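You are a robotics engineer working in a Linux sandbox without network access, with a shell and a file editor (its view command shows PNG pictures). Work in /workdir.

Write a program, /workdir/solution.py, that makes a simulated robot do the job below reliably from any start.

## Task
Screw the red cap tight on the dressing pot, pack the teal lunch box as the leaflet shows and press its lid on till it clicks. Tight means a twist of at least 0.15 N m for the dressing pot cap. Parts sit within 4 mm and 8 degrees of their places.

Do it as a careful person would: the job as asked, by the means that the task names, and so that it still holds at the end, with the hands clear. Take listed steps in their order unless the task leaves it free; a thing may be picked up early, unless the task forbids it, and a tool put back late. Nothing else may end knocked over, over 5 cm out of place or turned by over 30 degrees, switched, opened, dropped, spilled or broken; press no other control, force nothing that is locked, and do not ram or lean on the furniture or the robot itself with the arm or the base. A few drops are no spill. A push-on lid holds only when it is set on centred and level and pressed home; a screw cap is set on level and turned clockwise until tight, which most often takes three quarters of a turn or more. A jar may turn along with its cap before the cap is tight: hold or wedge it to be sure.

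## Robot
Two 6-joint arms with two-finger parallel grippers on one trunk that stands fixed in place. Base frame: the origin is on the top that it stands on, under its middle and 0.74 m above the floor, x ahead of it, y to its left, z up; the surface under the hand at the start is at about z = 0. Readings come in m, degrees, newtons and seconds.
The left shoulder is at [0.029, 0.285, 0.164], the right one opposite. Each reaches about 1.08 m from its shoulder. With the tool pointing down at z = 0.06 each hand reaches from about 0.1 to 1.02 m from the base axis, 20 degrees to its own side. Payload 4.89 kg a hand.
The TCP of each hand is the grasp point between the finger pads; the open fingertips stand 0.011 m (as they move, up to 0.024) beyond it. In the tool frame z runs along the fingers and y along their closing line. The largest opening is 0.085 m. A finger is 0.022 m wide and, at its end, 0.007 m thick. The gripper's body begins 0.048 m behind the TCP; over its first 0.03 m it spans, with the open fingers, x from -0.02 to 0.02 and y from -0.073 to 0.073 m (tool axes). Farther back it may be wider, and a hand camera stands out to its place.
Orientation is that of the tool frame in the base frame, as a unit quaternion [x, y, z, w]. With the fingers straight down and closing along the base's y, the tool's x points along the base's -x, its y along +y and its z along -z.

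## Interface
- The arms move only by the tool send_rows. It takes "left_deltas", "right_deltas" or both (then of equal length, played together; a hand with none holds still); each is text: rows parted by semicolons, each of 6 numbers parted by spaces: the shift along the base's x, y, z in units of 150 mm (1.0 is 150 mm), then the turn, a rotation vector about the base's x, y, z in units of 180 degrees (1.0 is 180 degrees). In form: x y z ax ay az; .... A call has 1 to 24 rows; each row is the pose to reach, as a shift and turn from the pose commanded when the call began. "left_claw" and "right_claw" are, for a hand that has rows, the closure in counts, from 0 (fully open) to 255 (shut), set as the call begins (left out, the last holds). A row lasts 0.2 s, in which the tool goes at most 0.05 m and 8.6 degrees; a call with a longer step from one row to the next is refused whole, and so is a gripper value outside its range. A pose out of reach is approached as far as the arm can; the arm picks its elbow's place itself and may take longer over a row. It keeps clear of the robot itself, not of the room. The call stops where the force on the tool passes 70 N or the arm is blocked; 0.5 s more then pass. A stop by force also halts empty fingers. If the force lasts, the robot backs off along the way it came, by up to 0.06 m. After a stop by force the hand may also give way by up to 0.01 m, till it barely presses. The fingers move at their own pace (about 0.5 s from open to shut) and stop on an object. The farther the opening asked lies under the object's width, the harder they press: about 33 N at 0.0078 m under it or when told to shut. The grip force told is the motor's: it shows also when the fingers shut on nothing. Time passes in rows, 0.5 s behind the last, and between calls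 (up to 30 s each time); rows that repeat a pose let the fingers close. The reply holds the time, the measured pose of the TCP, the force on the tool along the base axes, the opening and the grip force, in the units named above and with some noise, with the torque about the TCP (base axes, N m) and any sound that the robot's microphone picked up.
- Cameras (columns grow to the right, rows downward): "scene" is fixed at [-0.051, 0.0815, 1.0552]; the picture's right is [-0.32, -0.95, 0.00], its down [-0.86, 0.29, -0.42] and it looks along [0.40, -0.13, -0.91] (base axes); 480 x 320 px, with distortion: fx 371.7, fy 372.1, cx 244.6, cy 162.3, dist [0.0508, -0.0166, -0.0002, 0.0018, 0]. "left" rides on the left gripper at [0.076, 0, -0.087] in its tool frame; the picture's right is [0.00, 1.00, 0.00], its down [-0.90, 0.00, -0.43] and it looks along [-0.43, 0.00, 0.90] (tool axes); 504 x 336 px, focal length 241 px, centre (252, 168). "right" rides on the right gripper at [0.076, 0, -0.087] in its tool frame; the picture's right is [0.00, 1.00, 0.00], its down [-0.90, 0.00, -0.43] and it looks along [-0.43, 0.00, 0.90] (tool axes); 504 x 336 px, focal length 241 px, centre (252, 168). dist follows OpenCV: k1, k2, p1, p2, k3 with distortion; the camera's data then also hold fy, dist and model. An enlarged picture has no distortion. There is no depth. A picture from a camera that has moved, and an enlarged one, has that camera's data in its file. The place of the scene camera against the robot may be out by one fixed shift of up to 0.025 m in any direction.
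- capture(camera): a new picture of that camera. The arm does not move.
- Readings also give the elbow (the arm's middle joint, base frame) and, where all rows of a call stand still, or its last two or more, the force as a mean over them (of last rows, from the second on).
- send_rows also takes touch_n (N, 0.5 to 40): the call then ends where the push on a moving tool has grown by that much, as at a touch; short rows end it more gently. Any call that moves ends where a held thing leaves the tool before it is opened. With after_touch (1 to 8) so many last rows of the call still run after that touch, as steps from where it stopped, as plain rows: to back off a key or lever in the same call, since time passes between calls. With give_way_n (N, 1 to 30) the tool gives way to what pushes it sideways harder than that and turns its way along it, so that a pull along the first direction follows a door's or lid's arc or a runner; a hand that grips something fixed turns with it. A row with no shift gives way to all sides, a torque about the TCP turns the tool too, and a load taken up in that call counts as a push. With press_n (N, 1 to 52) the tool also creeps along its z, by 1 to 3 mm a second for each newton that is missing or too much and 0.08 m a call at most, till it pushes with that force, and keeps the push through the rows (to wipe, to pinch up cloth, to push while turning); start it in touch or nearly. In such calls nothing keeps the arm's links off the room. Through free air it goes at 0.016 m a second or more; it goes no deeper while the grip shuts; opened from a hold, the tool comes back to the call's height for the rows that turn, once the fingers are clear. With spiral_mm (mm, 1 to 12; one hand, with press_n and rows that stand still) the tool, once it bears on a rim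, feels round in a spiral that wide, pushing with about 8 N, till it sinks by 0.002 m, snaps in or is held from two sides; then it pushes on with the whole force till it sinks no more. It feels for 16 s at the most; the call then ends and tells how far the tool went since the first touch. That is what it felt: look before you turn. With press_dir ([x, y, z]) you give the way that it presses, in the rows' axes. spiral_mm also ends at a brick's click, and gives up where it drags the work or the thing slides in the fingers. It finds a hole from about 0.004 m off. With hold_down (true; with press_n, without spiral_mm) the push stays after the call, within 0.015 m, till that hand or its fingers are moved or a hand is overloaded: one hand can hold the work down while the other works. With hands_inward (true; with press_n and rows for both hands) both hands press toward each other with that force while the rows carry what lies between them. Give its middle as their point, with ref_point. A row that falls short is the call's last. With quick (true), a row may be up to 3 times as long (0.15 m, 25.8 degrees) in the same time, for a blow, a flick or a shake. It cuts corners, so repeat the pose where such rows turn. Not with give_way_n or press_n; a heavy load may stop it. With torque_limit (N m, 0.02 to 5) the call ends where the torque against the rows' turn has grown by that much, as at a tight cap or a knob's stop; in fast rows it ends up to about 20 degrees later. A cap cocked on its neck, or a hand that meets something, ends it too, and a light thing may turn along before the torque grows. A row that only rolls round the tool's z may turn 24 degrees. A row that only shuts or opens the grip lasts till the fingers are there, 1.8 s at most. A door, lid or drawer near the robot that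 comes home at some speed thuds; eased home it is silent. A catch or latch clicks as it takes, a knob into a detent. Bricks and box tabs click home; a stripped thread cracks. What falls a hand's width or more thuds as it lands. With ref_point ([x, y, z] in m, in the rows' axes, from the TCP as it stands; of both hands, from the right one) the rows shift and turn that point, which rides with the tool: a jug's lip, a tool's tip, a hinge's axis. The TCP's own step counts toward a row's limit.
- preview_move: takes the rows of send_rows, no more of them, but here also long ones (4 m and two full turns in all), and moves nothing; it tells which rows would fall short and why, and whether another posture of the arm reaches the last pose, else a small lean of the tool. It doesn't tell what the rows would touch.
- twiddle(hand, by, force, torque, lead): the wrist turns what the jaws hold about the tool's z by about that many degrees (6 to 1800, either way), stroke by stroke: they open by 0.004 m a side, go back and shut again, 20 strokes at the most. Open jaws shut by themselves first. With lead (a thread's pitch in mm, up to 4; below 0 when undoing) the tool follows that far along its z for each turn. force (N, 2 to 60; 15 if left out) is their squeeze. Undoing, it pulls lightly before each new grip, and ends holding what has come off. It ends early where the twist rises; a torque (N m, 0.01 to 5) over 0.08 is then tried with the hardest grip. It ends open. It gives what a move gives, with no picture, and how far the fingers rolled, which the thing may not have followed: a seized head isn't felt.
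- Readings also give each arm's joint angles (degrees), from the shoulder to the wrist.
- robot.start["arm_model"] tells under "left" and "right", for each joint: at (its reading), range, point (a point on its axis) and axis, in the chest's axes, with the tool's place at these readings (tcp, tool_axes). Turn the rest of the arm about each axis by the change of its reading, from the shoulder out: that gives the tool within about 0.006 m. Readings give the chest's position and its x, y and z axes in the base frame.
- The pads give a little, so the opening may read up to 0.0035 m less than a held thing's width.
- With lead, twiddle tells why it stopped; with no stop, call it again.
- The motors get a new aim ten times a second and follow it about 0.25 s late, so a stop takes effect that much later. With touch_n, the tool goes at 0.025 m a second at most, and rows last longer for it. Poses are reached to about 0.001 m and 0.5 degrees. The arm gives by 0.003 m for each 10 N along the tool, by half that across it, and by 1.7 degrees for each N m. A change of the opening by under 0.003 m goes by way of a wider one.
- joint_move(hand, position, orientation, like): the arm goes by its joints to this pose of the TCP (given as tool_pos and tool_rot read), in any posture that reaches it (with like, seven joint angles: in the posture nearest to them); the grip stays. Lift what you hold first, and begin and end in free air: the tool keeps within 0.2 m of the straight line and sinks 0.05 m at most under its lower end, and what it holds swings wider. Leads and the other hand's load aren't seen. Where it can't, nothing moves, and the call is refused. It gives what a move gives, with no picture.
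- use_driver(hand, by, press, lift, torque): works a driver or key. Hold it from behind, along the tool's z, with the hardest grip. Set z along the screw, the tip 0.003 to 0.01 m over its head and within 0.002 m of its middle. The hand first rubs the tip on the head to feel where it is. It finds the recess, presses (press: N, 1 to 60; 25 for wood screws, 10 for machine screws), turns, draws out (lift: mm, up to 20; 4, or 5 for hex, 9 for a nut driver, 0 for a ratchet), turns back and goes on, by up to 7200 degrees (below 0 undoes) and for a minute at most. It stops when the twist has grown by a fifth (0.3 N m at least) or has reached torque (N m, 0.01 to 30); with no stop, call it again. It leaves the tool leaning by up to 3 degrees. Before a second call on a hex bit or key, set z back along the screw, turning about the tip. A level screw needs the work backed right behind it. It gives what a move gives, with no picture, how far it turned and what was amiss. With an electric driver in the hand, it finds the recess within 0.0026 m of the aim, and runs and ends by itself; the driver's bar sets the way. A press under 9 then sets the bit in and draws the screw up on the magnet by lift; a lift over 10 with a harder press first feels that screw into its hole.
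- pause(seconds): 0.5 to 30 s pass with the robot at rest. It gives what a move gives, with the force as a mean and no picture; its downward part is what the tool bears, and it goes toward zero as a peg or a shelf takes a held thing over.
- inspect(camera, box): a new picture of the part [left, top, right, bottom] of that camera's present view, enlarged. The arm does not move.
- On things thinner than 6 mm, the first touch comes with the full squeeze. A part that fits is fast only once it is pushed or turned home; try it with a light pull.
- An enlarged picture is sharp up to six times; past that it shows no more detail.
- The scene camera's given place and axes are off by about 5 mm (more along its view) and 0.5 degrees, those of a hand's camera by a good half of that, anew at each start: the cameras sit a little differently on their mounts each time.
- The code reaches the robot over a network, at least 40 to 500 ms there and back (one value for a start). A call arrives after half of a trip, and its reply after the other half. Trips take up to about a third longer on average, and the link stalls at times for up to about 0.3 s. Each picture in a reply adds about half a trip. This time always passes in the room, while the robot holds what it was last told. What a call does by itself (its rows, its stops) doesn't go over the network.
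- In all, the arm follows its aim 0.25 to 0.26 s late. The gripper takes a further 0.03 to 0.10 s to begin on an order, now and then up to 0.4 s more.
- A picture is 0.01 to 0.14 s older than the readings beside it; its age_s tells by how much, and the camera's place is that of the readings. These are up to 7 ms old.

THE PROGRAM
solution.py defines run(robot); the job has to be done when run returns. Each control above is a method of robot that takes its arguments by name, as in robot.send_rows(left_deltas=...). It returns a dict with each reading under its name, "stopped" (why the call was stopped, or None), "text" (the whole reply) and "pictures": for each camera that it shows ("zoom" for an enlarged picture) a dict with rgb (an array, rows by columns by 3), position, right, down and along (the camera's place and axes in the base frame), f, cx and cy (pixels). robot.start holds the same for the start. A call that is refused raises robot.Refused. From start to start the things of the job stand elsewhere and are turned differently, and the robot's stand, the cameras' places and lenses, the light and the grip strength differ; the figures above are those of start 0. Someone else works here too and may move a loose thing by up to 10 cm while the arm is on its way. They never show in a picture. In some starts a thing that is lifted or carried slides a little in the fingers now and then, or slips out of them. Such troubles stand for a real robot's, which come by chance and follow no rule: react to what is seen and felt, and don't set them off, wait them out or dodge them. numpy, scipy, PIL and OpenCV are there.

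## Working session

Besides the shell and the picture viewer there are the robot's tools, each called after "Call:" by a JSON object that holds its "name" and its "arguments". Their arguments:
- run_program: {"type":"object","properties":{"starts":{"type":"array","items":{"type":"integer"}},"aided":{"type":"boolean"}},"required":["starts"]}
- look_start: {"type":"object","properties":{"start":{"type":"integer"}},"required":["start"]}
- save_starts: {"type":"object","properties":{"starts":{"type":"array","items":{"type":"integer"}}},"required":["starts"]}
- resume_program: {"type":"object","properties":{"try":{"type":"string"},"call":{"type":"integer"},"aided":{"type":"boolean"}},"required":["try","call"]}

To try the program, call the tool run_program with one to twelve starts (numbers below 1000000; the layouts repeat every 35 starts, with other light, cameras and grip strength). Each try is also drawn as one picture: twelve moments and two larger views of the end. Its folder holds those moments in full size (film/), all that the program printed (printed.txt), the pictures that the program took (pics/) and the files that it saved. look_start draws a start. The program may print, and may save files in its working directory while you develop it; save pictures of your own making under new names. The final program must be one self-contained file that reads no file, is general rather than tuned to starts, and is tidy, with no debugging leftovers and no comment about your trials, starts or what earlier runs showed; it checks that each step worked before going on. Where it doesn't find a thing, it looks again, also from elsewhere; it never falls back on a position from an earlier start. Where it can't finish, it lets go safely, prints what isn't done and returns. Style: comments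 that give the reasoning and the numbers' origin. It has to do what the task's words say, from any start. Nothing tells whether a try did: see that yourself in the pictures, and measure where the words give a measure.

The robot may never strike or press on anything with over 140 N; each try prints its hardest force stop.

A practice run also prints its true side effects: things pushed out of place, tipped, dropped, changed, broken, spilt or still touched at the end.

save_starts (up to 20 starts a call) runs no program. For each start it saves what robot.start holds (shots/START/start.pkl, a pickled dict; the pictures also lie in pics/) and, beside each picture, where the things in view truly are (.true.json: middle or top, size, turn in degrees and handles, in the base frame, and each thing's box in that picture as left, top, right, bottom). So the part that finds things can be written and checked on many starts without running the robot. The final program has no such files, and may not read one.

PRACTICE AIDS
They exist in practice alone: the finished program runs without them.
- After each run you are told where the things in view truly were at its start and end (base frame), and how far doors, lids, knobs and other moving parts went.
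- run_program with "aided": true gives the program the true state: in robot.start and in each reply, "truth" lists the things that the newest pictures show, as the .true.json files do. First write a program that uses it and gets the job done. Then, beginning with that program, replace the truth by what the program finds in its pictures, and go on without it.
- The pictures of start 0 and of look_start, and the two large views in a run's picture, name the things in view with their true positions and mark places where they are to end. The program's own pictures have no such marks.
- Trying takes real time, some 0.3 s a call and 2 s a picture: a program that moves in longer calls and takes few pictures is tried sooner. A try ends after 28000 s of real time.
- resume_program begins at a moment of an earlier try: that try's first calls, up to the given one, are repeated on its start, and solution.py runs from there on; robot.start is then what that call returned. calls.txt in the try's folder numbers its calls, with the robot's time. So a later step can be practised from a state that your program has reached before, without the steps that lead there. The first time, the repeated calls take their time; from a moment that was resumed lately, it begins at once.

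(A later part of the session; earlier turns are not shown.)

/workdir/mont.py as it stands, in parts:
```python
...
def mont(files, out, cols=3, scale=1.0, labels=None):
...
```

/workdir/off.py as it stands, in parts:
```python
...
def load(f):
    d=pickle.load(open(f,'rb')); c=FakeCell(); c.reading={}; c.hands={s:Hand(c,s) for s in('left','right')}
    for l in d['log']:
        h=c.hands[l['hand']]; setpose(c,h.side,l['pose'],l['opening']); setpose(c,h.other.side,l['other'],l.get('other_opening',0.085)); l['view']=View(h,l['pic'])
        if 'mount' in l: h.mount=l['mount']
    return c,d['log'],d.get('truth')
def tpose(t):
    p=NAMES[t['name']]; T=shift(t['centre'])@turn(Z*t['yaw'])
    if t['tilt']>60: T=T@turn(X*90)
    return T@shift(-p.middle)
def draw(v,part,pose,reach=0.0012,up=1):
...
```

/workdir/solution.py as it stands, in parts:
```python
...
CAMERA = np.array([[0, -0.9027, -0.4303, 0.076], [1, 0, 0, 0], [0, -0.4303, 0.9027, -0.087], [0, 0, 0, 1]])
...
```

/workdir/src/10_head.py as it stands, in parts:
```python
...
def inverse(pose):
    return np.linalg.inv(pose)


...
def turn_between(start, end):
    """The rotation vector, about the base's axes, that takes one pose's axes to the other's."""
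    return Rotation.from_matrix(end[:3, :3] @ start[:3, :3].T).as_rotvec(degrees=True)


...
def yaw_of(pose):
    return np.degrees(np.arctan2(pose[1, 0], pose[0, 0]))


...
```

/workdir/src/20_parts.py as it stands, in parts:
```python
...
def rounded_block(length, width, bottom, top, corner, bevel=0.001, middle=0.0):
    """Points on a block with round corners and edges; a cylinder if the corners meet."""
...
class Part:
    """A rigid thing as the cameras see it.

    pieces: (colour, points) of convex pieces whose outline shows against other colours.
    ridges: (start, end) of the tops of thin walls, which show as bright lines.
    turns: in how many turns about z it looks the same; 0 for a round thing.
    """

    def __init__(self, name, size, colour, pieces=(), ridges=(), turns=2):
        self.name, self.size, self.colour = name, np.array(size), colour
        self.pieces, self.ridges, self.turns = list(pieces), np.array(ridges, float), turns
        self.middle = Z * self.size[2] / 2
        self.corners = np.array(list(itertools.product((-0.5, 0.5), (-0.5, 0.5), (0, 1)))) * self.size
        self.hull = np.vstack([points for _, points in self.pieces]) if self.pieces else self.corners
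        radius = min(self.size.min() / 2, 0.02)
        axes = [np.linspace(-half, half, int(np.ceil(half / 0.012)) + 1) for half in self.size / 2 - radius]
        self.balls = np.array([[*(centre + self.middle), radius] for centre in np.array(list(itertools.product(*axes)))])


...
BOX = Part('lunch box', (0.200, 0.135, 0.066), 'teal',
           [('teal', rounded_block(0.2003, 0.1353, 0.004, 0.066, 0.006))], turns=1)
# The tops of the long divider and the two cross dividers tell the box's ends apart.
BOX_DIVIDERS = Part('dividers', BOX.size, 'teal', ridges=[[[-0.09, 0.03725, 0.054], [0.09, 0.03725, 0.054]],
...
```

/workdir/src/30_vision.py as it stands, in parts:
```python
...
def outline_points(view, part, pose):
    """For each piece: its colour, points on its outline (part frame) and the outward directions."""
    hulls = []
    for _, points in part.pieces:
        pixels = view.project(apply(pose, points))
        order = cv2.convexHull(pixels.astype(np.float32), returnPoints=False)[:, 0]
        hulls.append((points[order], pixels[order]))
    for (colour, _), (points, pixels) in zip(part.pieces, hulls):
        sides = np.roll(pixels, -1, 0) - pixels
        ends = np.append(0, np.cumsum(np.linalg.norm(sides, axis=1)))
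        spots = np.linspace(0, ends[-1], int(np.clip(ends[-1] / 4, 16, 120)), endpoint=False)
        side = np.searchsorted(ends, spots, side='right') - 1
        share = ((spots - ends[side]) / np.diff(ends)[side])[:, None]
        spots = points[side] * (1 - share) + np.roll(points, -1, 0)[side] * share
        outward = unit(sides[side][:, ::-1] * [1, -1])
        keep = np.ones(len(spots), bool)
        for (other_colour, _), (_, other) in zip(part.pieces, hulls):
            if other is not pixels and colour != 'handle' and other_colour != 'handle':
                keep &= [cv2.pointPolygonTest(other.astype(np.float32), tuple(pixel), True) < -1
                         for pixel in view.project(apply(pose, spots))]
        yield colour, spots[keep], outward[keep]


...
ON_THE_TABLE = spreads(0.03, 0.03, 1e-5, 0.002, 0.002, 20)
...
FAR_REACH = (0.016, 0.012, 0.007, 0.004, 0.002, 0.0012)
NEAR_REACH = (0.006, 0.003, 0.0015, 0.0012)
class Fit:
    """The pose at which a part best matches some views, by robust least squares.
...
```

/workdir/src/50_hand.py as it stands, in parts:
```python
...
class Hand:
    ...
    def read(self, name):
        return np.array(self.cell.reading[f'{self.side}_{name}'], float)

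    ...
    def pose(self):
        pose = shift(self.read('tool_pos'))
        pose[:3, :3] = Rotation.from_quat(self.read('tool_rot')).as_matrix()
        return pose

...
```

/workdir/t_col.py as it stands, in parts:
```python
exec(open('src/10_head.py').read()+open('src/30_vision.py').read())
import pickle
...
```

```bash
cd /workdir && cat src/40_body.py src/50_hand.py
```

```text
# ---------------------------------------------------------------------------------------------
# The robot's body: joint angles for a tool pose, and balls that fill its links

# Link sizes from robot.start["arm_model"].  The left arm is the mirror image of the right one.
ARM_FOOT = np.array([0.06, -0.42, 0.0])
SHOULDER_HEIGHT, UPPER_ARM, FOREARM, WRIST_LINK, WRIST_TO_TCP = 0.164, 0.425, 0.392, 0.100, 0.242
UPPER_ARM_OFFSET, FOREARM_OFFSET, WRIST_OFFSET = 0.138, 0.007, 0.134
# The joints' ranges, less a few degrees; joint 5 also keeps off its singular ends, and the
# elbow off the stretched arm.
JOINT_LOW = np.array([-165, -90, 14, -60, 20, -170])
JOINT_HIGH = np.array([165, 107, 160, 268, 160, 170])
MIRROR = {'right': np.array([1.0, 1.0, 1.0]), 'left': np.array([1.0, -1.0, 1.0])}
FULL_OPENING = 0.085


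def chain(start, end, radius, count):
    """Balls (x, y, z, radius) in a row; the ends may be arrays of points."""
    start, end = np.broadcast_arrays(np.asarray(start, float), np.asarray(end, float))
    share = np.linspace(0, 1, count)[:, None]
    centres = start[..., None, :] * (1 - share) + end[..., None, :] * share
    return np.concatenate([centres, np.full(centres.shape[:-1] + (1,), radius)], -1)


# The camera mast between the arms (foot, bracket, pole, head), triangulated from scene pictures.
MAST = np.vstack([chain([0, 0, 0.02], [0, 0, 0.07], 0.052, 2),
                  chain([0.05, 0, 0.11], [-0.1, 0, 0.11], 0.032, 6),
                  chain([0, 0, 0.12], [-0.167, 0, 0.77], 0.022, 22),
                  chain([-0.15, -0.04, 0.87], [-0.15, 0.04, 0.87], 0.08, 2)])


def arm_foot_balls(side):
    foot = ARM_FOOT * MIRROR[side]
    return np.vstack([chain(foot, foot, 0.078, 1), chain(foot + Z * 0.05, foot + Z * 0.18, 0.064, 4)])


def fingertip(opening):
    """How far the fingertips stand beyond the TCP.  Each finger swings on a 57.5 mm link, which
    gives the stated 11 mm when open and 24 mm when nearly shut."""
    return 0.011 - 0.044 + np.sqrt(0.0575 ** 2 - (opening / 2 - 0.0057) ** 2)


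def gripper_balls(opening):
    """The gripper and its camera in the tool frame, from the stated sizes."""
    half, tip = opening / 2, fingertip(opening)
    balls = [chain([0, 0, -0.14], [0, 0, -0.09], 0.041, 3),
             chain([0.05, 0, -0.105], [0.08, 0, -0.1], 0.028, 2)]
    for s in (-1, 1):
        # Each finger: (depth behind the tip, distance out from the pad's face, radius).
        for depth, out, radius in ((0.004, 0.0035, 0.004), (0.012, 0.004, 0.0045),
                                   (0.022, 0.006, 0.007), (0.035, 0.010, 0.011)):
            reach = 0.011 - radius
            balls.append(chain([-reach, s * (half + out), tip - depth],
                               [reach, s * (half + out), tip - depth], radius, 3 if reach > 0.005 else 2))
        balls.append(chain([0, s * (half + 0.017), tip - 0.053],
                           [0, s * (half / 2 + 0.03), tip - 0.095], 0.017, 3))
    return np.vstack(balls)


def place_balls(poses, balls):
    """Balls given in the tool frame, at each of the tool's poses."""
    centres = np.einsum('nij,bj->nbi', poses[:, :3, :3], balls[:, :3]) + poses[:, None, :3, 3]
    return np.concatenate([centres, np.broadcast_to(balls[:, 3:], centres.shape[:2] + (1,))], -1)


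def solve_arm(side, poses):
    """Closed-form joint angles of the elbow-up posture that the arms start in, for an array of
    tool poses.  Returns (angles, in reach, balls of the upper arm, balls of forearm and wrist)."""
    mirror = MIRROR[side]
    tool_x, tool_z = poses[:, :3, 0] * mirror, poses[:, :3, 2] * mirror
    wrist = poses[:, :3, 3] * mirror - WRIST_TO_TCP * tool_z
    from_foot = wrist - ARM_FOOT
    radius = np.hypot(from_foot[:, 0], from_foot[:, 1])
    pan = (np.arctan2(from_foot[:, 1], from_foot[:, 0])
           - np.arcsin(np.clip(WRIST_OFFSET / (radius + 1e-9), 0, 1)))
    ahead = np.stack([np.cos(pan), np.sin(pan), 0 * pan], 1)
    inward = np.cross(Z, ahead)
    link = unit(np.cross(tool_z, inward))
    wrist_root = wrist - WRIST_LINK * link
    out, up = ((wrist_root - ARM_FOOT) * ahead).sum(1), wrist_root[:, 2] - SHOULDER_HEIGHT
    bend = np.arccos(np.clip((out ** 2 + up ** 2 - UPPER_ARM ** 2 - FOREARM ** 2)
                             / (2 * UPPER_ARM * FOREARM), -1, 1))
    lift = np.arctan2(out, up) - np.arctan2(FOREARM * np.sin(bend), UPPER_ARM + FOREARM * np.cos(bend))
    pitch = lift + bend + np.arctan2(link[:, 2], (link * ahead).sum(1))
    swing = np.arccos(np.clip((tool_z * inward).sum(1), -1, 1))
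    roll = np.arctan2(-(tool_x * np.cross(tool_z, link)).sum(1), -(tool_x * link).sum(1))
    angles = np.degrees(np.stack([pan, lift, bend, pitch, swing, roll], 1))
    in_reach = (radius > WRIST_OFFSET + 0.02) & ((angles > JOINT_LOW) & (angles < JOINT_HIGH)).all(1)

    hub = ARM_FOOT + Z * SHOULDER_HEIGHT
    rise = UPPER_ARM * (np.sin(lift)[:, None] * ahead + np.cos(lift)[:, None] * Z)
    shoulder = hub + UPPER_ARM_OFFSET * inward
    elbow = hub + rise + FOREARM_OFFSET * inward
    forearm_end = wrist_root - (WRIST_OFFSET - FOREARM_OFFSET) * inward
    upper = np.concatenate([chain(hub + 0.06 * inward, shoulder + 0.015 * inward, 0.063, 3),
                            chain(shoulder, shoulder + rise, 0.054, 10),
                            chain(shoulder + rise + 0.015 * inward, elbow, 0.062, 4)], 1)
    lower = np.concatenate([chain(elbow, forearm_end, 0.044, 10)[:, 2:],
                            chain(forearm_end - 0.02 * inward, wrist_root, 0.045, 4),
                            chain(wrist_root - 0.02 * link, wrist, 0.045, 4),
                            chain(wrist - 0.02 * tool_z, wrist + 0.08 * tool_z, 0.044, 4)], 1)
    mirror = np.append(mirror, 1)
    return angles, in_reach, upper * mirror, lower * mirror


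def ball_gap(a, b):
    """For each pose, the least air between two sets of balls."""
    b = b if b.ndim == 3 else b[None]
    squares = ((a[..., :3] ** 2).sum(-1)[:, :, None] + (b[..., :3] ** 2).sum(-1)[:, None]
               - 2 * a[..., :3] @ b[..., :3].transpose(0, 2, 1))
    return (np.sqrt(np.maximum(squares, 0)) - a[:, :, None, 3] - b[:, None, :, 3]).min((1, 2))


def block_gap(balls, pose, half_size):
    """For each pose, the least air between balls and a block with its middle at the given pose."""
    beyond = np.abs(apply(inverse(pose), balls[..., :3])) - half_size
    distance = np.linalg.norm(np.maximum(beyond, 0), axis=-1) + np.minimum(beyond.max(-1), 0)
    return (distance - balls[..., 3]).min(-1)


# ---------------------------------------------------------------------------------------------
# Moving a hand

ROW_STEP, ROW_TURN = 0.04, 7.5      # a row may go 0.05 m and 8.6 degrees; this leaves a reserve
SELF_MARGIN = 0.012                 # air to the robot's own links
ARM_MARGIN = 0.03                   # air to the other arm
WAY_MARGIN = 0.02                   # air to the things on the table while travelling


def subdivide(poses, step, angle):
    """Poses along straight legs through the given ones, at most a step and an angle apart."""
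    result = []
    for start, end in zip(poses, poses[1:]):
        distance, rotation = gap(start, end)
        count = max(1, int(np.ceil(max(distance / step, rotation / angle))))
        result += [blend(start, end, (k + 1) / count) for k in range(count)]
    return np.array(result)


class Hand:
    """One arm with its gripper and camera."""

    def __init__(self, cell, side):
        self.cell, self.side = cell, side
        self.foot = ARM_FOOT * MIRROR[side]
        self.mount = np.eye(4)      # how the camera sits differently from its stated place
        self.gains = None           # the camera's colour balance
        self.load = None            # the part in the fingers ...
        self.load_pose = None       # ... and its pose in the tool frame

    def read(self, name):
        return np.array(self.cell.reading[f'{self.side}_{name}'], float)

    @property
    def pose(self):
        pose = shift(self.read('tool_pos'))
        pose[:3, :3] = Rotation.from_quat(self.read('tool_rot')).as_matrix()
        return pose

    @property
    def opening(self):
        return float(self.read('opening'))

    @property
    def other(self):
        return self.cell.hands['left' if self.side == 'right' else 'right']

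    # -- room to move

    def tool_balls(self, opening=None):
        balls = gripper_balls(self.opening if opening is None else opening)
        if self.load is not None:
            carried = place_balls(self.load_pose[None], self.load.balls)[0]
            balls = np.vstack([balls, carried])
        return balls

    def balls(self, poses, bare=False):
        _, _, upper, lower = solve_arm(self.side, poses)
        tool = gripper_balls(self.opening) if bare else self.tool_balls()
        return np.concatenate([upper, lower, place_balls(poses, tool)], 1)

    def air(self, poses, opening=None, skip=(), tool_balls=None):
        """For each pose: the air left over against the robot and the room, and the air to the
        table and its things.  The other arm's moving links are not counted: it can give way."""
        _, in_reach, upper, lower = solve_arm(self.side, poses)
        tool = place_balls(poses, self.tool_balls(opening) if tool_balls is None else tool_balls)
        outer = np.concatenate([lower, tool], 1)
        whole = np.concatenate([upper, outer], 1)
        body = np.min([ball_gap(outer, arm_foot_balls(self.side)),
                       ball_gap(outer[:, 5:], upper[:, :10]),
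                       ball_gap(tool, lower[:, :9]),
                       ball_gap(whole, np.vstack([MAST, arm_foot_balls(self.other.side)]))], 0)
        body = np.minimum(body - SELF_MARGIN, self.cell.table.wall_gap(whole))
        return np.where(in_reach, body, -1.0), self.cell.table.thing_gap(outer, skip)

    def describe(self, pose):
        """A pose as (bearing from the arm's foot, distance from it, height, yaw, lean x, lean y).
        Blending these swings the hand round its foot and keeps what it holds as level as it is."""
        offset = pose[:3, 3] - self.foot
        upright = pose @ turn(Y * 180)
        yaw = np.degrees(np.arctan2(upright[1, 0] - upright[0, 1], upright[0, 0] + upright[1, 1]))
        lean = turn_between(np.eye(4), turn(-Z * yaw) @ upright)
        return np.array([np.degrees(np.arctan2(offset[1], offset[0])), np.hypot(*offset[:2]),
                         offset[2], yaw, lean[0], lean[1]])

    def compose(self, values):
        bearing, distance, height, yaw = values[:4]
        point = self.foot + [distance * np.cos(np.radians(bearing)), distance * np.sin(np.radians(bearing)), height]
        return shift(point) @ turn(Z * yaw) @ turn([values[4], values[5], 0]) @ turn(Y * 180)

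    def routes(self, goal):
        """Ways to the goal that are clear of everything but the other arm, the plainest first."""
        start = self.pose
        first, last = self.describe(start), self.describe(goal)
        # Of the two ways round, the tool has to turn the one that keeps the last joint in range.
        joints = solve_arm(self.side, np.array([start, goal]))[0]
        expected = MIRROR[self.side][1] * ((joints[1, 0] - joints[0, 0]) - (joints[1, 5] - joints[0, 5]))
        last[3] += 360 * np.round((first[3] + expected - last[3]) / 360)
        body, things = self.air(np.array([start, goal]))
        least_body, least_things = min(0, body.min()) - 0.002, min(WAY_MARGIN, things.min()) - 0.002

        def changed(values, distance=None, height=None):
            values = values.copy()
            values[1] = values[1] if distance is None else distance
            values[2] = values[2] if height is None else max(values[2], height)
            return values

        for height, distance in itertools.product((None, 0.16, 0.22, 0.30, 0.40), (None, 0.42, 0.32, 0.52)):
            stops = [first, changed(first, None, height)]
            if distance is not None:
                swung = changed(last, distance, height)
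                swung[3:] = first[3:] + [last[0] - first[0], 0, 0]
                stops += [changed(first, distance, height), (swung + changed(last, distance, height)) / 2,
                          changed(last, distance, height)]
            stops += [changed(last, None, height), last]
            way = []
            for a, b in zip(stops, stops[1:]):
                coarse = np.array([self.compose(a + (b - a) * s) for s in np.linspace(0, 1, 9)])
                steps = np.array([gap(p, q) for p, q in zip(coarse, coarse[1:])]) / [ROW_STEP, ROW_TURN]
                count = int(np.ceil(8 * steps.max() - 1e-3))
                way += [self.compose(a + (b - a) * (k + 1) / count) for k in range(count)]
            way = np.array(way or [goal])
            body, things = self.air(way)
            if body.min() >= least_body and things.min() >= least_things:
                yield way

    def give_way(self, wanted):
        """Leave the room that the given balls fill.  Returns whether that could be done."""
        wanted = wanted.reshape(-1, 4)
        if ball_gap(self.balls(self.pose[None]), wanted)[0] > ARM_MARGIN:
            return True
        inward = MIRROR[self.side][1]
        parks = np.array([self.compose([bearing * inward, distance, height, (bearing - 20) * inward, 0, 0])
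                          for bearing in range(-60, 121, 20) for distance in (0.28, 0.4)
                          for height in (0.25, 0.4, 0.6)])
        body, things = self.air(parks)
        air = np.array([ball_gap(balls[None], wanted)[0] for balls in self.balls(parks)])
        cost = np.array([gap(self.pose, park)[0] for park in parks]) - 4 * np.minimum(air, 0.12)
        other = self.other.balls(self.other.pose[None])
        now = ball_gap(self.balls(self.pose[None]), other)[0]
        for k in np.argsort(cost):
            if body[k] > 0 and things[k] > WAY_MARGIN and air[k] > ARM_MARGIN:
                for way in self.routes(parks[k]):
                    if ball_gap(self.balls(way), other).min() > min(ARM_MARGIN, now) - 0.002:
                        self.follow(way)
                        return True
        return False

    # -- motion

    def send(self, rows, closure=None, **options):
        """One call of send_rows through the given poses.  The rows count from the commanded pose,
        which differs from the read one by a nearly steady 1 to 3 mm; counting them from the read
        pose cancels that."""
        start = self.pose
        text = ';'.join(' '.join(f'{v:.5f}' for v in np.append((row[:3, 3] - start[:3, 3]) / 0.15,
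                                                             turn_between(start, row) / 180))
                        for row in rows)
        if closure is not None:
            options[f'{self.side}_claw'] = int(closure)
        self.cell.reading = self.cell.robot.send_rows(**{f'{self.side}_deltas': text}, **options)
        return self.cell.reading['stopped']

    def follow(self, way, step=ROW_STEP, angle=ROW_TURN):
        """Move through free air along the given poses, and check that the hand got there."""
        rows = subdivide([self.pose] + list(way), step * 1.1, angle * 1.1)
        for piece in np.array_split(rows, int(np.ceil(len(rows) / 21))):   # under half a turn a call
            stopped = self.send(piece)
            if stopped or gap(self.pose, piece[-1])[0] > 0.01:
                raise Trouble(f'the {self.side} hand did not get through: {stopped or "it fell short"}')

    def go(self, goal, then=()):
        """Travel to a pose.  The other arm first clears the way, and the poses that follow it."""
        for way in itertools.islice(self.routes(goal), 4):
            if self.other.give_way(self.balls(np.array(list(way[::-2]) + list(then)))):
                return self.follow(way)
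        raise Trouble(f'there is no clear way for the {self.side} hand')

    def settle(self, goal):
        """Take out the last millimetre by short moves, which the arm makes truly."""
        for _ in range(3):
            distance, angle = gap(self.pose, goal)
            if distance < 0.0003 and angle < 0.2:
                break
            self.follow([goal])

    def set_opening(self, opening):
        self.send([self.pose], closure=np.clip(round(255 * (1 - opening / FULL_OPENING)), 0, 255))

    # -- pictures

    def picture(self, points=None):
        """A new picture of this hand's camera, enlarged round the given points if there are any."""
        if points is not None:
            pixels = View(self).project(points)
            low, high = pixels.min(0), pixels.max(0)
            # The enlargement keeps the 3:2 shape, and shows nothing more beyond six times.
            half = max(1.1 * (high - low)[0] / 2 + 6, 1.5 * (1.1 * (high - low)[1] / 2 + 6), 42)
            if half < 230:
                half = np.array([half, half / 1.5])
                middle = np.clip((low + high) / 2, half, PICTURE_SIZE - half)
                box = [int(round(v)) for v in np.append(middle - half, middle + half)]
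                return View(self, self.cell.robot.inspect(camera=self.side, box=box)['pictures']['zoom'])
        return View(self, self.cell.robot.capture(camera=self.side)['pictures'][self.side])

    def viewpoints(self, point, distance, leans=(0, 15, -15, -30), skip=()):
        """Clear poses from which the camera sees the point above the fingers, with the direction
        from the point to the camera for each."""
        poses = []
        for yaw, lean in itertools.product(range(0, 360, 20), leans):
            pose = pointing_down([0, 0, 0], yaw, lean)
            pose[:3, 3] = point - apply(pose, CAMERA[:3, 3] + distance * SIGHT)
            poses.append(pose)
        poses = np.array(poses)
        body, things = self.air(poses)
        cameras = (poses @ CAMERA)[:, :3, 3]
        sight = chain(point + (cameras - point) * 0.1, point + (cameras - point) * 0.7, 0.02, 8)
        fixed = np.vstack([MAST, arm_foot_balls('left'), arm_foot_balls('right')])
        free = np.minimum(ball_gap(sight, solve_arm(self.side, poses)[2]), ball_gap(sight, fixed))
        good = (body > 0.005) & (things > WAY_MARGIN) & (free > 0)
        hidden = self.cell.table.thing_gap(sight, skip, floor=False) < 0
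        if (good & ~hidden).sum() >= 6:
            good &= ~hidden
        return poses[good], unit(cameras - point)[good]

    def effort(self, pose):
        """About how many rows the way to a pose takes."""
        joints = solve_arm(self.side, np.array([self.pose, pose]))[0]
        return max(gap(self.pose, pose)[0] / ROW_STEP, np.abs(joints[1] - joints[0]).max() / ROW_TURN)

    def look_from(self, pose, point):
        """Go to a viewpoint, with the other arm out of the line of sight too."""
        self.go(pose)
        self.other.give_way(chain(point, (pose @ CAMERA)[:3, 3], 0.03, 8))
```

```bash
cd /workdir && cat off.py t_fit.py collect.py mont.py
```

```text
import glob,pickle,sys,time
exec(''.join(open(f).read() for f in sorted(glob.glob('/workdir/src/*.py'))))
from mont import mont
NAMES={'teal lunch box':BOX,'ice brick':ICE,'salad tub':SALAD,'chickpea tub':CHICKPEAS,'dressing pot':POT,'lunch fork':FORK,'dressing pot cap':CAP,'lunch box lid':LID}
class FakeCell: pass
def setpose(c,side,T,op):
    c.reading[side+'_tool_pos']=T[:3,3]; c.reading[side+'_tool_rot']=Rotation.from_matrix(T[:3,:3]).as_quat(); c.reading[side+'_opening']=op
def load(f):
    d=pickle.load(open(f,'rb')); c=FakeCell(); c.reading={}; c.hands={s:Hand(c,s) for s in('left','right')}
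    for l in d['log']:
        h=c.hands[l['hand']]; setpose(c,h.side,l['pose'],l['opening']); setpose(c,h.other.side,l['other'],l.get('other_opening',0.085)); l['view']=View(h,l['pic'])
        if 'mount' in l: h.mount=l['mount']
    return c,d['log'],d.get('truth')
def tpose(t):
    p=NAMES[t['name']]; T=shift(t['centre'])@turn(Z*t['yaw'])
    if t['tilt']>60: T=T@turn(X*90)
    return T@shift(-p.middle)
def draw(v,part,pose,reach=0.0012,up=1):
    im=np.clip(v.rgb[:,:,::-1],0,255).astype(np.uint8).copy()
    if up>1: im=cv2.resize(im,None,fx=up,fy=up,interpolation=cv2.INTER_CUBIC)
    def dot(p,c): cv2.circle(im,(int(((p[0]+.5)*up-.5)*16),int(((p[1]+.5)*up-.5)*16)),14,c,-1,cv2.LINE_AA,4)
    al=[p for _,p,_ in outline_points(v,part,pose)]+[np.linspace(a,b,20) for a,b in part.ridges]
    P=apply(pose,np.vstack(al))
    for p,s in zip(v.project(P).clip(-1e3,2e3),v.shows(P)): dot(p,(255,0,255) if s else (255,255,255))
    pts,pl,_=find_edges(v,part,pose,reach)
    if len(pts):
        m=(pl*apply(inverse(v.camera),apply(pose,pts))).sum(1)
        for p,e in zip(v.project(apply(pose,pts)),m): dot(p,(0,0,0) if abs(e)<max(1,0.0008/v.pixel_size(pose[:3,3])) else (0,0,255))
    return im
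STARTS=(0,1,2,4,6,7,8,11,13,15,17,20)
exec(open('off.py').read())
ims=[];lab=[];out={}
for i in STARTS:
    c,L,tr=load(f'data/c{i}.pkl'); s=f'{i:2d}'
    for h in c.hands.values():
        ls=[l for l in L if l['name']=='cal' and l['hand']==h.side]
        f=Fit(BOX,[l['view'] for l in ls],tpose(ls[0]['truth']),ON_THE_TABLE,FAR_REACH,hand=h)
        s+=f" | {h.side[0]} {np.round((f.pose[:2,3]-ls[0]['truth']['centre'][:2])*1000,1)} {yaw_of(f.pose):.2f} m{np.round(h.mount[:3,3]*1000,1)} {turn_between(np.eye(4),h.mount).round(2)} {f.share:.2f}"
    print(s)
    for n,p in NAMES.items():
        ls=[l for l in L if l['name']==n]
        if len(ls)<2: continue
        t=ls[-1]['truth']; g=tpose(t)
        gs=[g] if t['tilt']<60 else [g@shift(p.middle)@turn(Y*a)@shift(-p.middle) for a in range(0,360,45)]
        f=max((Fit(p,[l['view'] for l in ls],g) for g in gs),key=lambda f:f.share)
        out.setdefault(n,[]).append((i,np.round((apply(f.pose,p.middle)-t['centre'])*1000,1),round(tilt_of(f.pose)-t['tilt'],1),round(yaw_of(f.pose)-t['yaw'],1) if p.turns else 0,round(f.share,2)))
        for l in ls: l['fit']=f.pose
        if n==sys.argv[1]: ims.append(draw(ls[0]['view'],p,f.pose)); lab.append(i)
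    for l in L: l['mount']=c.hands[l['hand']].mount; del l['view']
    pickle.dump(dict(log=L,truth=tr),open(f'data/f{i}.pkl','wb'))
for n,o in out.items():
    E=np.array([[*e,a,b,s] for _,e,a,b,s in o]); print(n,'mean',np.median(E,0).round(2),'mad',np.median(abs(E-np.median(E,0)),0).round(2),'bad',[(i,*e,a,b,s) for i,e,a,b,s in o if abs(e).max()>1.5 or abs(a)>2 or abs(b)>2].__repr__().replace('np.float64',''))
mont(ims,'v/a.png',4,0.8,labels=lab)
import pickle, time
class Tab:
    def __init__(s): s.t={}
    def upd(s,r):
        for t in r.get('truth',[]): s.t[t['name']]=t
    def wall_gap(s,b):
        l=s.t.get('lunch box leaflet',{'centre':[.56,-.1]})['centre']
        return np.minimum(l[1]+0.64-b[...,1]-b[...,3],np.minimum(b[...,1]+0.8,l[0]+0.14-b[...,0])-b[...,3]).min(-1)
    def thing_gap(s,b,skip=(),floor=True):
        g=[(b[...,2]-b[...,3]).min(-1)+(0 if floor else 1)]
        for n,t in s.t.items():
            if n in skip or 'board' in n: continue
            T=shift(t['centre'])@turn(Z*t['yaw']); h=np.array(t['size'])/2
            if 'leaflet' in n: T=T@shift([0,-0.008,0])@turn(-X*33); h=np.array([0.21,0.012,0.16])
            g.append(block_gap(b,T,h))
        return np.min(g,0)
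class Cell: pass
_follow=Hand.follow
def follow(self,way,*a,**k):
    try: _follow(self,way,*a,**k)
    except Trouble as e:
        rows=subdivide([self.pose]+[way[-1]],1,100)
        print('FELL',self.side,self.pose[:3,3].round(3),way[-1][:3,3].round(3),self.read('joint angles'),np.round(self.air(self.pose[None]),3).ravel(),ball_gap(self.balls(self.pose[None]),self.other.balls(self.other.pose[None])).round(3),[l for l in self.cell.reading['text'].split('\n') if not l.startswith(('left_','right_','chest'))])
        raise
Hand.follow=follow
def run(robot):
    c=Cell(); c.robot=robot; c.reading=robot.start; c.table=Tab(); c.hands={s:Hand(c,s) for s in('left','right')}
    c.table.upd(robot.start); log=[]; t0=time.time()
    def keep(h,name,pts=None):
        rec={}
        class R:
            def __getattr__(s,k):
                def f(**kw):
                    rec['r']=getattr(robot,k)(**kw); return rec['r']
                return f
        c.robot=R(); v=h.picture(pts); c.robot=robot; c.table.upd(rec['r'])
        log.append(dict(name=name,hand=h.side,pic=v.pic,pose=h.pose,opening=h.opening,other=h.other.pose))
    for h in c.hands.values():
        h.follow([shift(Z*max(0,0.36-h.pose[2,3]))@h.pose])
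    for side,s in(('left',1),('right',-1)):
        c.hands[side].go(pointing_down([0.32,0.24*s,0.38],0,22))
    for h in c.hands.values(): keep(h,'survey')
    for side,s in(('left',1),('right',-1)):
        h=c.hands[side]; h.go(pointing_down([0.30,0.3*s,0.33],-100*s,5)); keep(h,'survey')
    for side,s in(('left',1),('right',-1)):
        h=c.hands[side]; t=c.table.t['teal lunch box']; p=np.array(t['centre'])
        P,D=h.viewpoints(p,0.32,leans=(-10,10,30),skip=('teal lunch box',))
        pts=np.array(list(itertools.product((-1,1),repeat=3)))*(np.array(t['size'])/2+0.005)
        for yaw,lean in((-110*s,-10),(-30*s,30),(50*s,-10)):
            want=pointing_down([0,0,0],yaw,lean)
            for i in np.argsort([gap(want,q)[1] for q in P])[:3]:
                try: h.look_from(P[i],p); break
                except Trouble as e: print('cal',e)
            keep(h,'cal',apply(shift(p)@turn(Z*t['yaw']),pts)); log[-1]['truth']=dict(t)
    for n,t in list(c.table.t.items()):
        if 'board' in n or 'leaflet' in n or 'teal' in n: continue
        t=c.table.t[n]; p=np.array(t['centre']); h=c.hands['left' if p[1]>0.05 else 'right']
        rad=np.linalg.norm(t['size'])/2; dist=0.17+rad*0.8
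        prev=None
        for k in range(2):
            P,D=h.viewpoints(p,dist,skip=(n,))
            if len(P)<4: h=h.other; P,D=h.viewpoints(p,dist,skip=(n,))
            cost=[h.effort(q)+(0 if prev is None else 2*max(0,32-angle_between(d,prev)))+0.3*abs(angle_between(d,Z)-22) for q,d in zip(P,D)]
            try:
                i=np.argmin(cost); h.look_from(P[i],p); prev=D[i]
            except (Trouble,ValueError) as e: print(n,len(P),e); continue
            pts=np.array(list(itertools.product((-1,1),repeat=3)))*(np.array(t['size'])/2+0.01)
            keep(h,n,apply(shift(p)@turn(Z*t['yaw']),pts)); log[-1]['truth']=dict(c.table.t[n])
    pickle.dump(dict(log=log,truth=c.table.t),open('data.pkl','wb'))
    print('real',round(time.time()-t0),len(log),'pics')
import sys, cv2, numpy as np
def mont(files, out, cols=3, scale=1.0, labels=None):
    ims=[cv2.imread(f) if isinstance(f,str) else f for f in files]
    h=max(i.shape[0] for i in ims); w=max(i.shape[1] for i in ims)
    rows=(len(ims)+cols-1)//cols
    M=np.zeros((rows*h,cols*w,3),np.uint8)
    for k,i in enumerate(ims):
        i=i.copy()
        if labels: cv2.putText(i,str(labels[k]),(4,16),0,0.55,(0,255,255),2)
        M[k//cols*h:k//cols*h+i.shape[0],k%cols*w:k%cols*w+i.shape[1]]=i
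    if scale!=1: M=cv2.resize(M,None,fx=scale,fy=scale,interpolation=cv2.INTER_AREA if scale<1 else cv2.INTER_CUBIC)
    cv2.imwrite(out,M)
if __name__=='__main__':
    mont(sys.argv[3:],sys.argv[1],int(sys.argv[2]),labels=[f.split('/')[-1][:-4] for f in sys.argv[3:]])
```

```bash
cd /workdir && cat > t_box.py <<'EOF'
exec(open('off.py').read())
ims=[]
for i in map(int,sys.argv[1:]):
    c,L,tr=load(f'data/c{i}.pkl')
    for h in c.hands.values():
        ls=[l for l in L if l['name']=='cal' and l['hand']==h.side]
        f=Fit(BOX,[l['view'] for l in ls],tpose(ls[0]['truth']),ON_THE_TABLE,FAR_REACH,hand=h)
        print(i,h.side,np.round((f.pose[:2,3]-ls[0]['truth']['centre'][:2])*1000,1),np.round(h.mount[:3,3]*1000,1),f.shares.round(2))
        ims+=[draw(l['view'],BOX,f.pose) for l in ls]
mont(ims,'v/a.png',3,1.1)
EOF
python t_box.py 1
```

```text
1 left [-0.7 -0.5] [-0.5  0.6 -8. ] [0.52 0.99 0.48]
1 right [-0.6  0. ] [-3.5  1.6 -5.8] [0.68 0.93 0.68]
```

View /workdir/v/a.png

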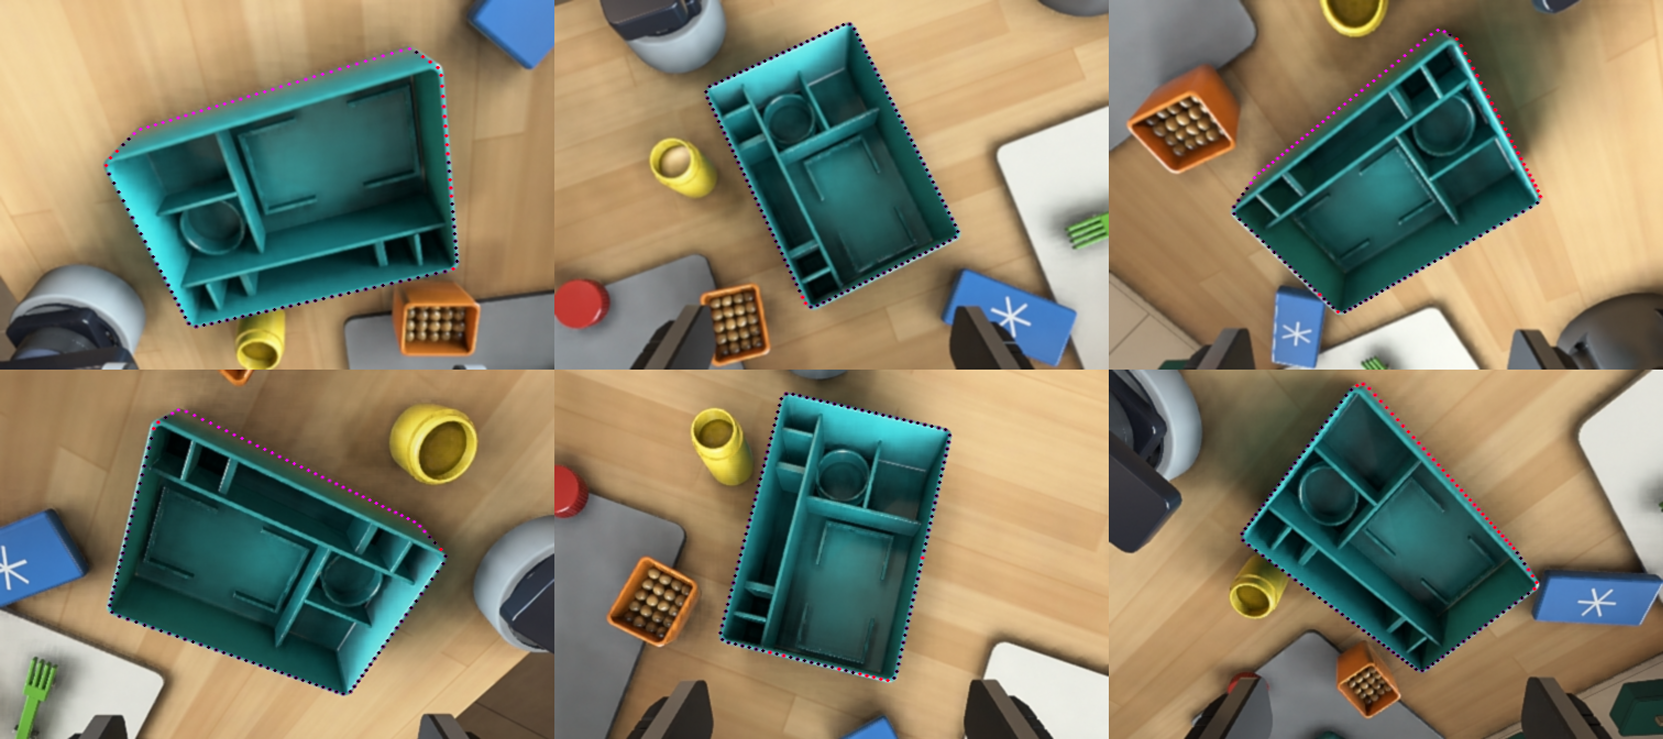

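```bash
cd /workdir && python - <<'EOF'
import re
s=open('src/20_parts.py').read()
s=s.replace("""    turns: in how many turns about z it looks the same; 0 for a round thing.
    \"\"\"

    def __init__(self, name, size, colour, pieces=(), ridges=(), turns=2):
        self.name, self.size, self.colour = name, np.array(size), colour
""","""    turns: in how many turns about z it looks the same; 0 for a round thing.
    trusted_above: lower down, the outline is lost in the table's mirror image.
    \"\"\"

    def __init__(self, name, size, colour, pieces=(), ridges=(), turns=2, trusted_above=-1.0):
        self.name, self.size, self.colour, self.trusted_above = name, np.array(size), colour, trusted_above
""")
s=s.replace("""[('teal', rounded_block(0.2003, 0.1353, 0.004, 0.066, 0.006))], turns=1)""","""[('teal', rounded_block(0.2003, 0.1353, 0.004, 0.066, 0.006))],
           ridges=[[[-0.09, 0.03725, 0.054], [0.09, 0.03725, 0.054]]], turns=1, trusted_above=0.06)""")
open('src/20_parts.py','w').write(s)
s=open('src/30_vision.py').read()
s=s.replace("keep = np.ones(len(spots), bool)","keep = spots[:, 2] > part.trusted_above")
open('src/30_vision.py','w').write(s)
EOF
cat > t_box.py <<'EOF'
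exec(open('off.py').read())
ims=[]
for i in map(int,sys.argv[1:]):
    c,L,tr=load(f'data/c{i}.pkl');s=''
    for h in c.hands.values():
        ls=[l for l in L if l['name']=='cal' and l['hand']==h.side]
        g=tpose(ls[0]['truth'])
        f=Fit(BOX,[l['view'] for l in ls],g,ON_THE_TABLE,FAR_REACH+NEAR_REACH,hand=h)
        s+=f"{i} {h.side[0]} {np.round((f.pose[:2,3]-ls[0]['truth']['centre'][:2])*1000,1)} {yaw_of(f.pose)-ls[0]['truth']['yaw']:.2f} {np.round(h.mount[:3,3]*1000,1)} {turn_between(np.eye(4),h.mount).round(2)} {f.shares.round(2)} | "
        ims+=[draw(l['view'],BOX,f.pose) for l in ls]
    print(s)
mont(ims[:6],'v/a.png',3,1.1)
EOF
python t_box.py 1 0 2 4 6 7 8 11 13 15 17 20
```

```text
1 l [-0.9 -0.3] -0.34 [-1.3 -0.5 -8.5] [-0.06  0.12  0.11] [0.85 0.99 0.8 ] | 1 r [-0.7  0.1] 0.18 [-2.2  0.7 -6.1] [-0.35  0.06  0.14] [0.98 0.92 0.98] | 
0 l [0.8 0.5] -0.18 [ 0.6  1.  -9. ] [-0.28 -0.23  0.13] [0.87 0.96 0.74] | 0 r [1.  0.5] 0.14 [-0.5  0.9  0.2] [-0.13  0.1  -0.14] [0.99 0.91 0.7 ] | 
2 l [ 0.  -0.5] -0.39 [-1.3  1.6  0.7] [0.1  0.1  0.03] [0.79 0.95 0.71] | 2 r [-0.4 -0.5] 0.03 [ 1.4  0.9 -1.6] [ 0.42  0.09 -0.09] [0.92 0.97 0.59] | 
4 l [-0.1 -0.1] 0.04 [-2.2 -0.7  1.3] [-0.17  0.14  0.13] [0.93 0.74 0.65] | 4 r [-1.3  0. ] 0.09 [-3.1  0.9 -0.7] [0.07 0.71 0.6 ] [0.82 0.92 0.94] | 
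6 l [ 1.2 -0.4] -0.54 [ 3.5  1.4 -0.3] [ 0.22 -0.23  0.15] [0.88 0.97 0.92] | 6 r [ 1.1 -0.3] -0.60 [ 0.4  1.8 -2.9] [0.25 0.16 0.18] [0.94 0.99 0.78] | 
7 l [1.  0.4] 0.12 [-0.  -2.9 -5.6] [-0.2  -0.01  0.22] [0.94 0.96 0.66] | 7 r [1.4 0. ] 0.78 [0.3 1.4 3.3] [ 0.09  0.15 -0.18] [0.94 0.98 0.73] | 
8 l [ 1.  -0.1] -0.20 [-2.1 -0.4 -0.5] [0.46 0.21 0.11] [1.   0.87 0.75] | 8 r [0.1 0.1] -0.18 [-0.9 -1.6 -1.3] [-0.08  0.07  0.15] [0.87 0.93 0.99] | 
11 l [ 0.7 -0.6] -0.51 [-0.4  3.4 -4.2] [-0.13  0.22  0.1 ] [0.82 0.91 0.89] | 11 r [0.7 0.1] -0.50 [ 0.3 -4.9 -2.2] [-0.38  0.15  0.02] [0.9  0.94 0.88] | 
13 l [1.4 0.3] 0.08 [-1.1  2.3 -0.1] [ 0.55 -0.21 -0.02] [0.91 0.95 0.56] | 13 r [ 1.1 -0.1] -0.16 [ 0.7 -0.8 -8.7] [0.41 0.56 0.17] [0.78 0.99 0.72] | 
15 l [ 0.5 -0.7] 0.32 [-1.2 -2.1 -5.1] [-0.38 -0.04  0.01] [0.86 0.94 1.  ] | 15 r [ 0.9 -0.3] 1.20 [-1.9 -0.3 -1.9] [-0.15  0.01 -0.52] [1.   0.93 0.89] | 
17 l [-0.   0.3] -0.08 [-0.9 -0.6  2.2] [-0.35 -0.15  0.09] [0.93 1.   0.98] | 17 r [-0.   0.2] 0.12 [-3.2  0.6 -2.4] [-0.3  -0.14  0.  ] [1.   0.99 0.88] | 
20 l [ 0.7 -0.6] -0.00 [-1.   1.3 -2.7] [-0.18 -0.07 -0.01] [0.93 0.99 0.77] | 20 r [ 0.5 -0.6] 0.05 [-3.9 -0.2  1.9] [-0.01  0.31  0.25] [0.93 0.99 0.76] | 
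```

```bash
cd /workdir && cat > t_x.py <<'EOF'
exec(open('off.py').read())
np.set_printoptions(linewidth=200,suppress=True)
c,L,tr=load('data/c1.pkl')
for l in L:
    p=l['pic']; T=l['pose']; C=np.eye(4); C[:3,:3]=np.array([p['right'],p['down'],p['along']]).T; C[:3,3]=p['position']
    D=inverse(T@CAMERA)@C
    print(l['hand'][0],l['name'][:8],((inverse(T)@C)[:3,3]*1000).round(1),turn_between(np.eye(4),D).round(2),p['f'],p['cx'],p['cy'],{k:v for k,v in p.items() if k not in('rgb','right','down','along','position','f','cx','cy')})
print(L[0]['pic']['right'],L[0]['pic']['position'])
EOF
python t_x.py; cat dev.py | head -80; cat fit2.py
```

```text
l survey [ 76.1   0.9 -86. ] [0.04 0.   0.08] 240.9 252.0 168.0 {'age_s': 0.088}
r survey [ 75.4   1.  -86.3] [ 0.3  -0.21 -0.1 ] 240.9 252.0 168.0 {'age_s': 0.114}
l survey [ 77.8  -1.  -85.1] [-0.06  0.   -0.12] 240.9 252.0 168.0 {'age_s': 0.102}
r survey [ 76.   -0.6 -85.7] [-0.19  0.06  0.19] 240.9 252.0 168.0 {'age_s': 0.114}
l cal [ 77.9  -0.3 -85.7] [-0.25 -0.   -0.04] 414.3 266.6 263.5 {'age_s': 0.115}
l cal [ 76.5   1.  -85.2] [ 0.02 -0.1   0.11] 322.4 252.0 224.9 {'age_s': 0.098}
l cal [ 76.    1.2 -86. ] [-0.    0.01  0.17] 347.3 247.0 242.3 {'age_s': 0.115}
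r cal [ 76.7  -0.1 -85.4] [-0.47 -0.09  0.03] 381.7 244.1 261.5 {'age_s': 0.088}
r cal [ 75.5   0.1 -86.5] [-0.    0.03  0.07] 338.6 254.8 236.2 {'age_s': 0.099}
r cal [ 76.9   0.4 -86.5] [ 0.05  0.03 -0.18] 335.8 258.3 234.2 {'age_s': 0.103}
l ice bric [ 77.4   0.9 -86.1] [-0.18  0.07  0.13] 417.1 258.1 273.6 {'age_s': 0.099}
l ice bric [ 75.8   0.8 -86.1] [-0.03 -0.13  0.11] 391.6 234.1 273.1 {'age_s': 0.099}
l salad tu [ 76.2   0.6 -85.6] [-0.06  0.08  0.12] 338.1 233.0 235.9 {'age_s': 0.115}
l salad tu [ 75.6  -0.4 -85.5] [ 0.02 -0.04  0.16] 400.6 234.5 267.8 {'age_s': 0.101}
r chickpea [ 76.8  -0.5 -86. ] [-0.16 -0.23 -0.09] 578.0 261.6 278.4 {'age_s': 0.103}
r chickpea [ 76.5  -0.4 -86.1] [ 0.   -0.13  0.08] 487.5 261.1 273.3 {'age_s': 0.09}
r dressing [ 76.4  -0.3 -86.1] [ 0.   -0.02  0.01] 483.6 259.0 271.4 {'age_s': 0.088}
r dressing [ 76.2  -0.6 -86.4] [0.11 0.01 0.01] 521.0 259.6 288.1 {'age_s': 0.105}
l lunch fo [ 76.1  -0.6 -85.8] [-0.12 -0.04  0.27] 518.8 249.8 277.8 {'age_s': 0.101}
l lunch fo [ 75.6  -0.  -85.6] [ 0.02  0.   -0.05] 423.0 224.8 295.0 {'age_s': 0.101}
r dressing [ 75.7  -0.3 -86.4] [0.26 0.07 0.05] 543.1 250.9 297.7 {'age_s': 0.095}
r dressing [ 76.   -0.2 -86.3] [-0.1   0.23  0.05] 550.5 256.6 294.9 {'age_s': 0.108}
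r lunch bo [ 77.    0.4 -86.1] [-0.08 -0.07 -0.11] 370.1 256.6 258.1 {'age_s': 0.101}
r lunch bo [ 76.5  -0.2 -86.8] [ 0.1   0.05 -0.11] 300.8 233.3 209.8 {'age_s': 0.117}
[0.0037 1.     0.0017] [0.2814 0.2402 0.4877]
import numpy as np, pickle, time
from scipy.spatial.transform import Rotation as Rot
def down(yaw,pitch=0):
    return Rot.from_euler('z',yaw,degrees=True)*Rot.from_euler('y',pitch,degrees=True)*Rot.from_quat([0,1,0,0])
CAM=np.array([0.076,0,-0.087])
class Dev:
    def __init__(s,robot):
        s.r=robot; s.last=robot.start; s.n=0; s.log=[]
        s.cmd={h:s.pose(h) for h in('left','right')}
    def pose(s,h):
        return np.array(s.last[h+'_tool_pos']),Rot.from_quat(s.last[h+'_tool_rot'])
    def upd(s,r):
        if 'left_tool_pos' in r: s.last=r
        return r
    def rows(s,h,p,R,step,ang,hold):
        p0,R0=s.cmd[h]
        d=np.array(p)-p0; w=(R*R0.inv()).as_rotvec(degrees=True)
        n=int(max(1,np.ceil(np.linalg.norm(d)/step),np.ceil(np.linalg.norm(w)/ang)))
        rows=[np.r_[d*k/n/0.15,w*k/n/180] for k in list(range(1,n+1))+[n]*hold]
        return len(rows),';'.join(' '.join('%.5f'%v for v in r) for r in rows)
    def move(s,h,p,R=None,step=0.045,ang=8,hold=0,show=False,**kw):
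        p0,R0=s.cmd[h]; p=np.array(p,float)
        if R is None: R=R0
        n,txt=s.rows(h,p,R,step,ang,hold)
        if n>24:
            w=(R*R0.inv()).as_rotvec()
            r=s.move(h,(p0+p)/2,Rot.from_rotvec(w/2)*R0,step,ang,**kw)
            if r['stopped']: return r
            return s.move(h,p,R,step,ang,hold,show,**kw)
        if 'claw' in kw: kw[h+'_claw']=kw.pop('claw')
        r=s.upd(s.r.send_rows(**{h+'_deltas':txt},**kw))
        p1,R1=s.pose(h)
        s.cmd[h]=(p1,R1) if r['stopped'] or 'press_n' in kw else (p,R)
        print('move',h,np.round(p,4),'err',np.round((p1-p)*1000,1),np.round((R1*R.inv()).as_rotvec(degrees=True),1),'F',r[h+'_ft_force'],'T',r[h+'_wrist_torque'],'op',r[h+'_opening'],r[h+'_grip_force'],'stop',r['stopped'],'t',r['time'],s.extra(r))
        if show: print(r['text'])
        return r
    def extra(s,r):
        return [l for l in r['text'].split('\n') if not l.startswith(('time','left_','right_','chest','left joints','right joints'))]
    def keep(s,h,r,name):
        pic=list(r['pictures'].values())[0]
        s.log.append(dict(pic=pic,hand=h,name=name,read={k:v for k,v in s.last.items() if k not in('pictures','text')},truth=r.get('truth'),keys=list(r)))
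        return r
    def save(s,f): pickle.dump(s.log,open(f,'wb'))
    def cap(s,h,name=''):
        return s.keep(h,s.r.capture(camera=h),name)
    def zoomat(s,h,p,half,name=''):
        """enlarge round world point p, half width in m"""
        P,R=s.pose(h)
        c=P+R.apply(CAM); r=R.apply([0,1,0]); dn=R.apply([-0.9026,0,-0.4305]); al=R.apply([-0.4305,0,0.9026])
        q=np.array(p)-c; z=q@al; u=252+240.9*(q@r)/z; v=168+240.9*(q@dn)/z; w=min(251,240.9*half/z)
        u=np.clip(u,w,504-w); v=np.clip(v,w*2/3,336-w*2/3)
        b=[int(u-w),int(v-w*2/3),int(u+w),int(v+w*2/3)]
        return s.keep(h,s.r.inspect(camera=h,box=b),name)
    def view(s,h,p,yaw,pitch,dist,off=12,hold=2):
        """camera at dist from p; p is off degrees above the picture's middle"""
        R=down(yaw,pitch); a=np.radians(25.5-off)
        ray=R.apply([-np.sin(a),0,np.cos(a)])
        return s.move(h,np.array(p)-ray*dist-R.apply(CAM),R,hold=hold)
from fit0 import *
import fit0
Vs=[V(l) for l in pickle.load(open('v/box16.pkl','rb'))]
def proj(s,X,cal):
    q=((X-s.C)@s.M.T-cal[:3])@Rot.from_rotvec(cal[3:6]).as_matrix()
    return q[...,:2]/q[...,2:]*s.f*(1+cal[6])+s.c-0.5
V.proj=proj
def model(x): return rbox(x[13],x[14],x[2],x[15],x[16],x[17])@Rot.from_rotvec([x[4],x[5],x[3]]).as_matrix().T+[x[0],x[1],0]
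for name,free in [('size+top',[13,14,15]),('f',[12]),('none',[]),('all',[12,13,14,15,2]),('size',[13,14]),('f+size',[12,13,14])]:
    x=pickle.load(open('v/x16b.pkl','rb')); x[12]=0; x[13:16]=0.1,0.0675,0.066; x[17]=0.001; x[2]=0; x[4:6]=0
    fr=[0,1,3,6,7,8,9,10,11,16]+free
    for L in (4,3):
        M=[measure(v,model(x),x[6:13],teal,L) for v in Vs]
        def res(y):
            z=x.copy(); z[fr]=y; X=model(z)
            return np.concatenate([((v.proj(X[i]*(1-t[:,None])+X[j]*t[:,None],z[6:13])-q)*n).sum(1) for v,(i,j,t,n,q) in zip(Vs,M)])
        r=least_squares(res,x[fr],loss='soft_l1',f_scale=0.4,x_scale='jac'); x[fr]=r.x
    print(name,len(r.fun),round(r.cost,1),np.median(abs(r.fun)).round(3),np.round(x[:3]*1000,2),np.degrees(x[3]).round(2),'cal',np.round(x[6:9]*1000,2),np.degrees(x[9:12]).round(2),x[12].round(4),np.round(x[13:]*1000,2))
    if name=='none':
        ims=[]
        k=0
        for v,(i,j,t,n,q) in zip(Vs,M):
            im=v.rgb[:,:,::-1].copy()
            for a,b,e in zip(q,n,r.fun[k:k+len(q)]): cv2.line(im,tuple(int(u) for u in a),tuple(int(u) for u in a-b*e*15),(0,0,255))
            k+=len(q); ims.append(im)
        from mont import mont
        mont([ims[i] for i in (0,3,6,9,12,21)],'v/a.png',3)
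```

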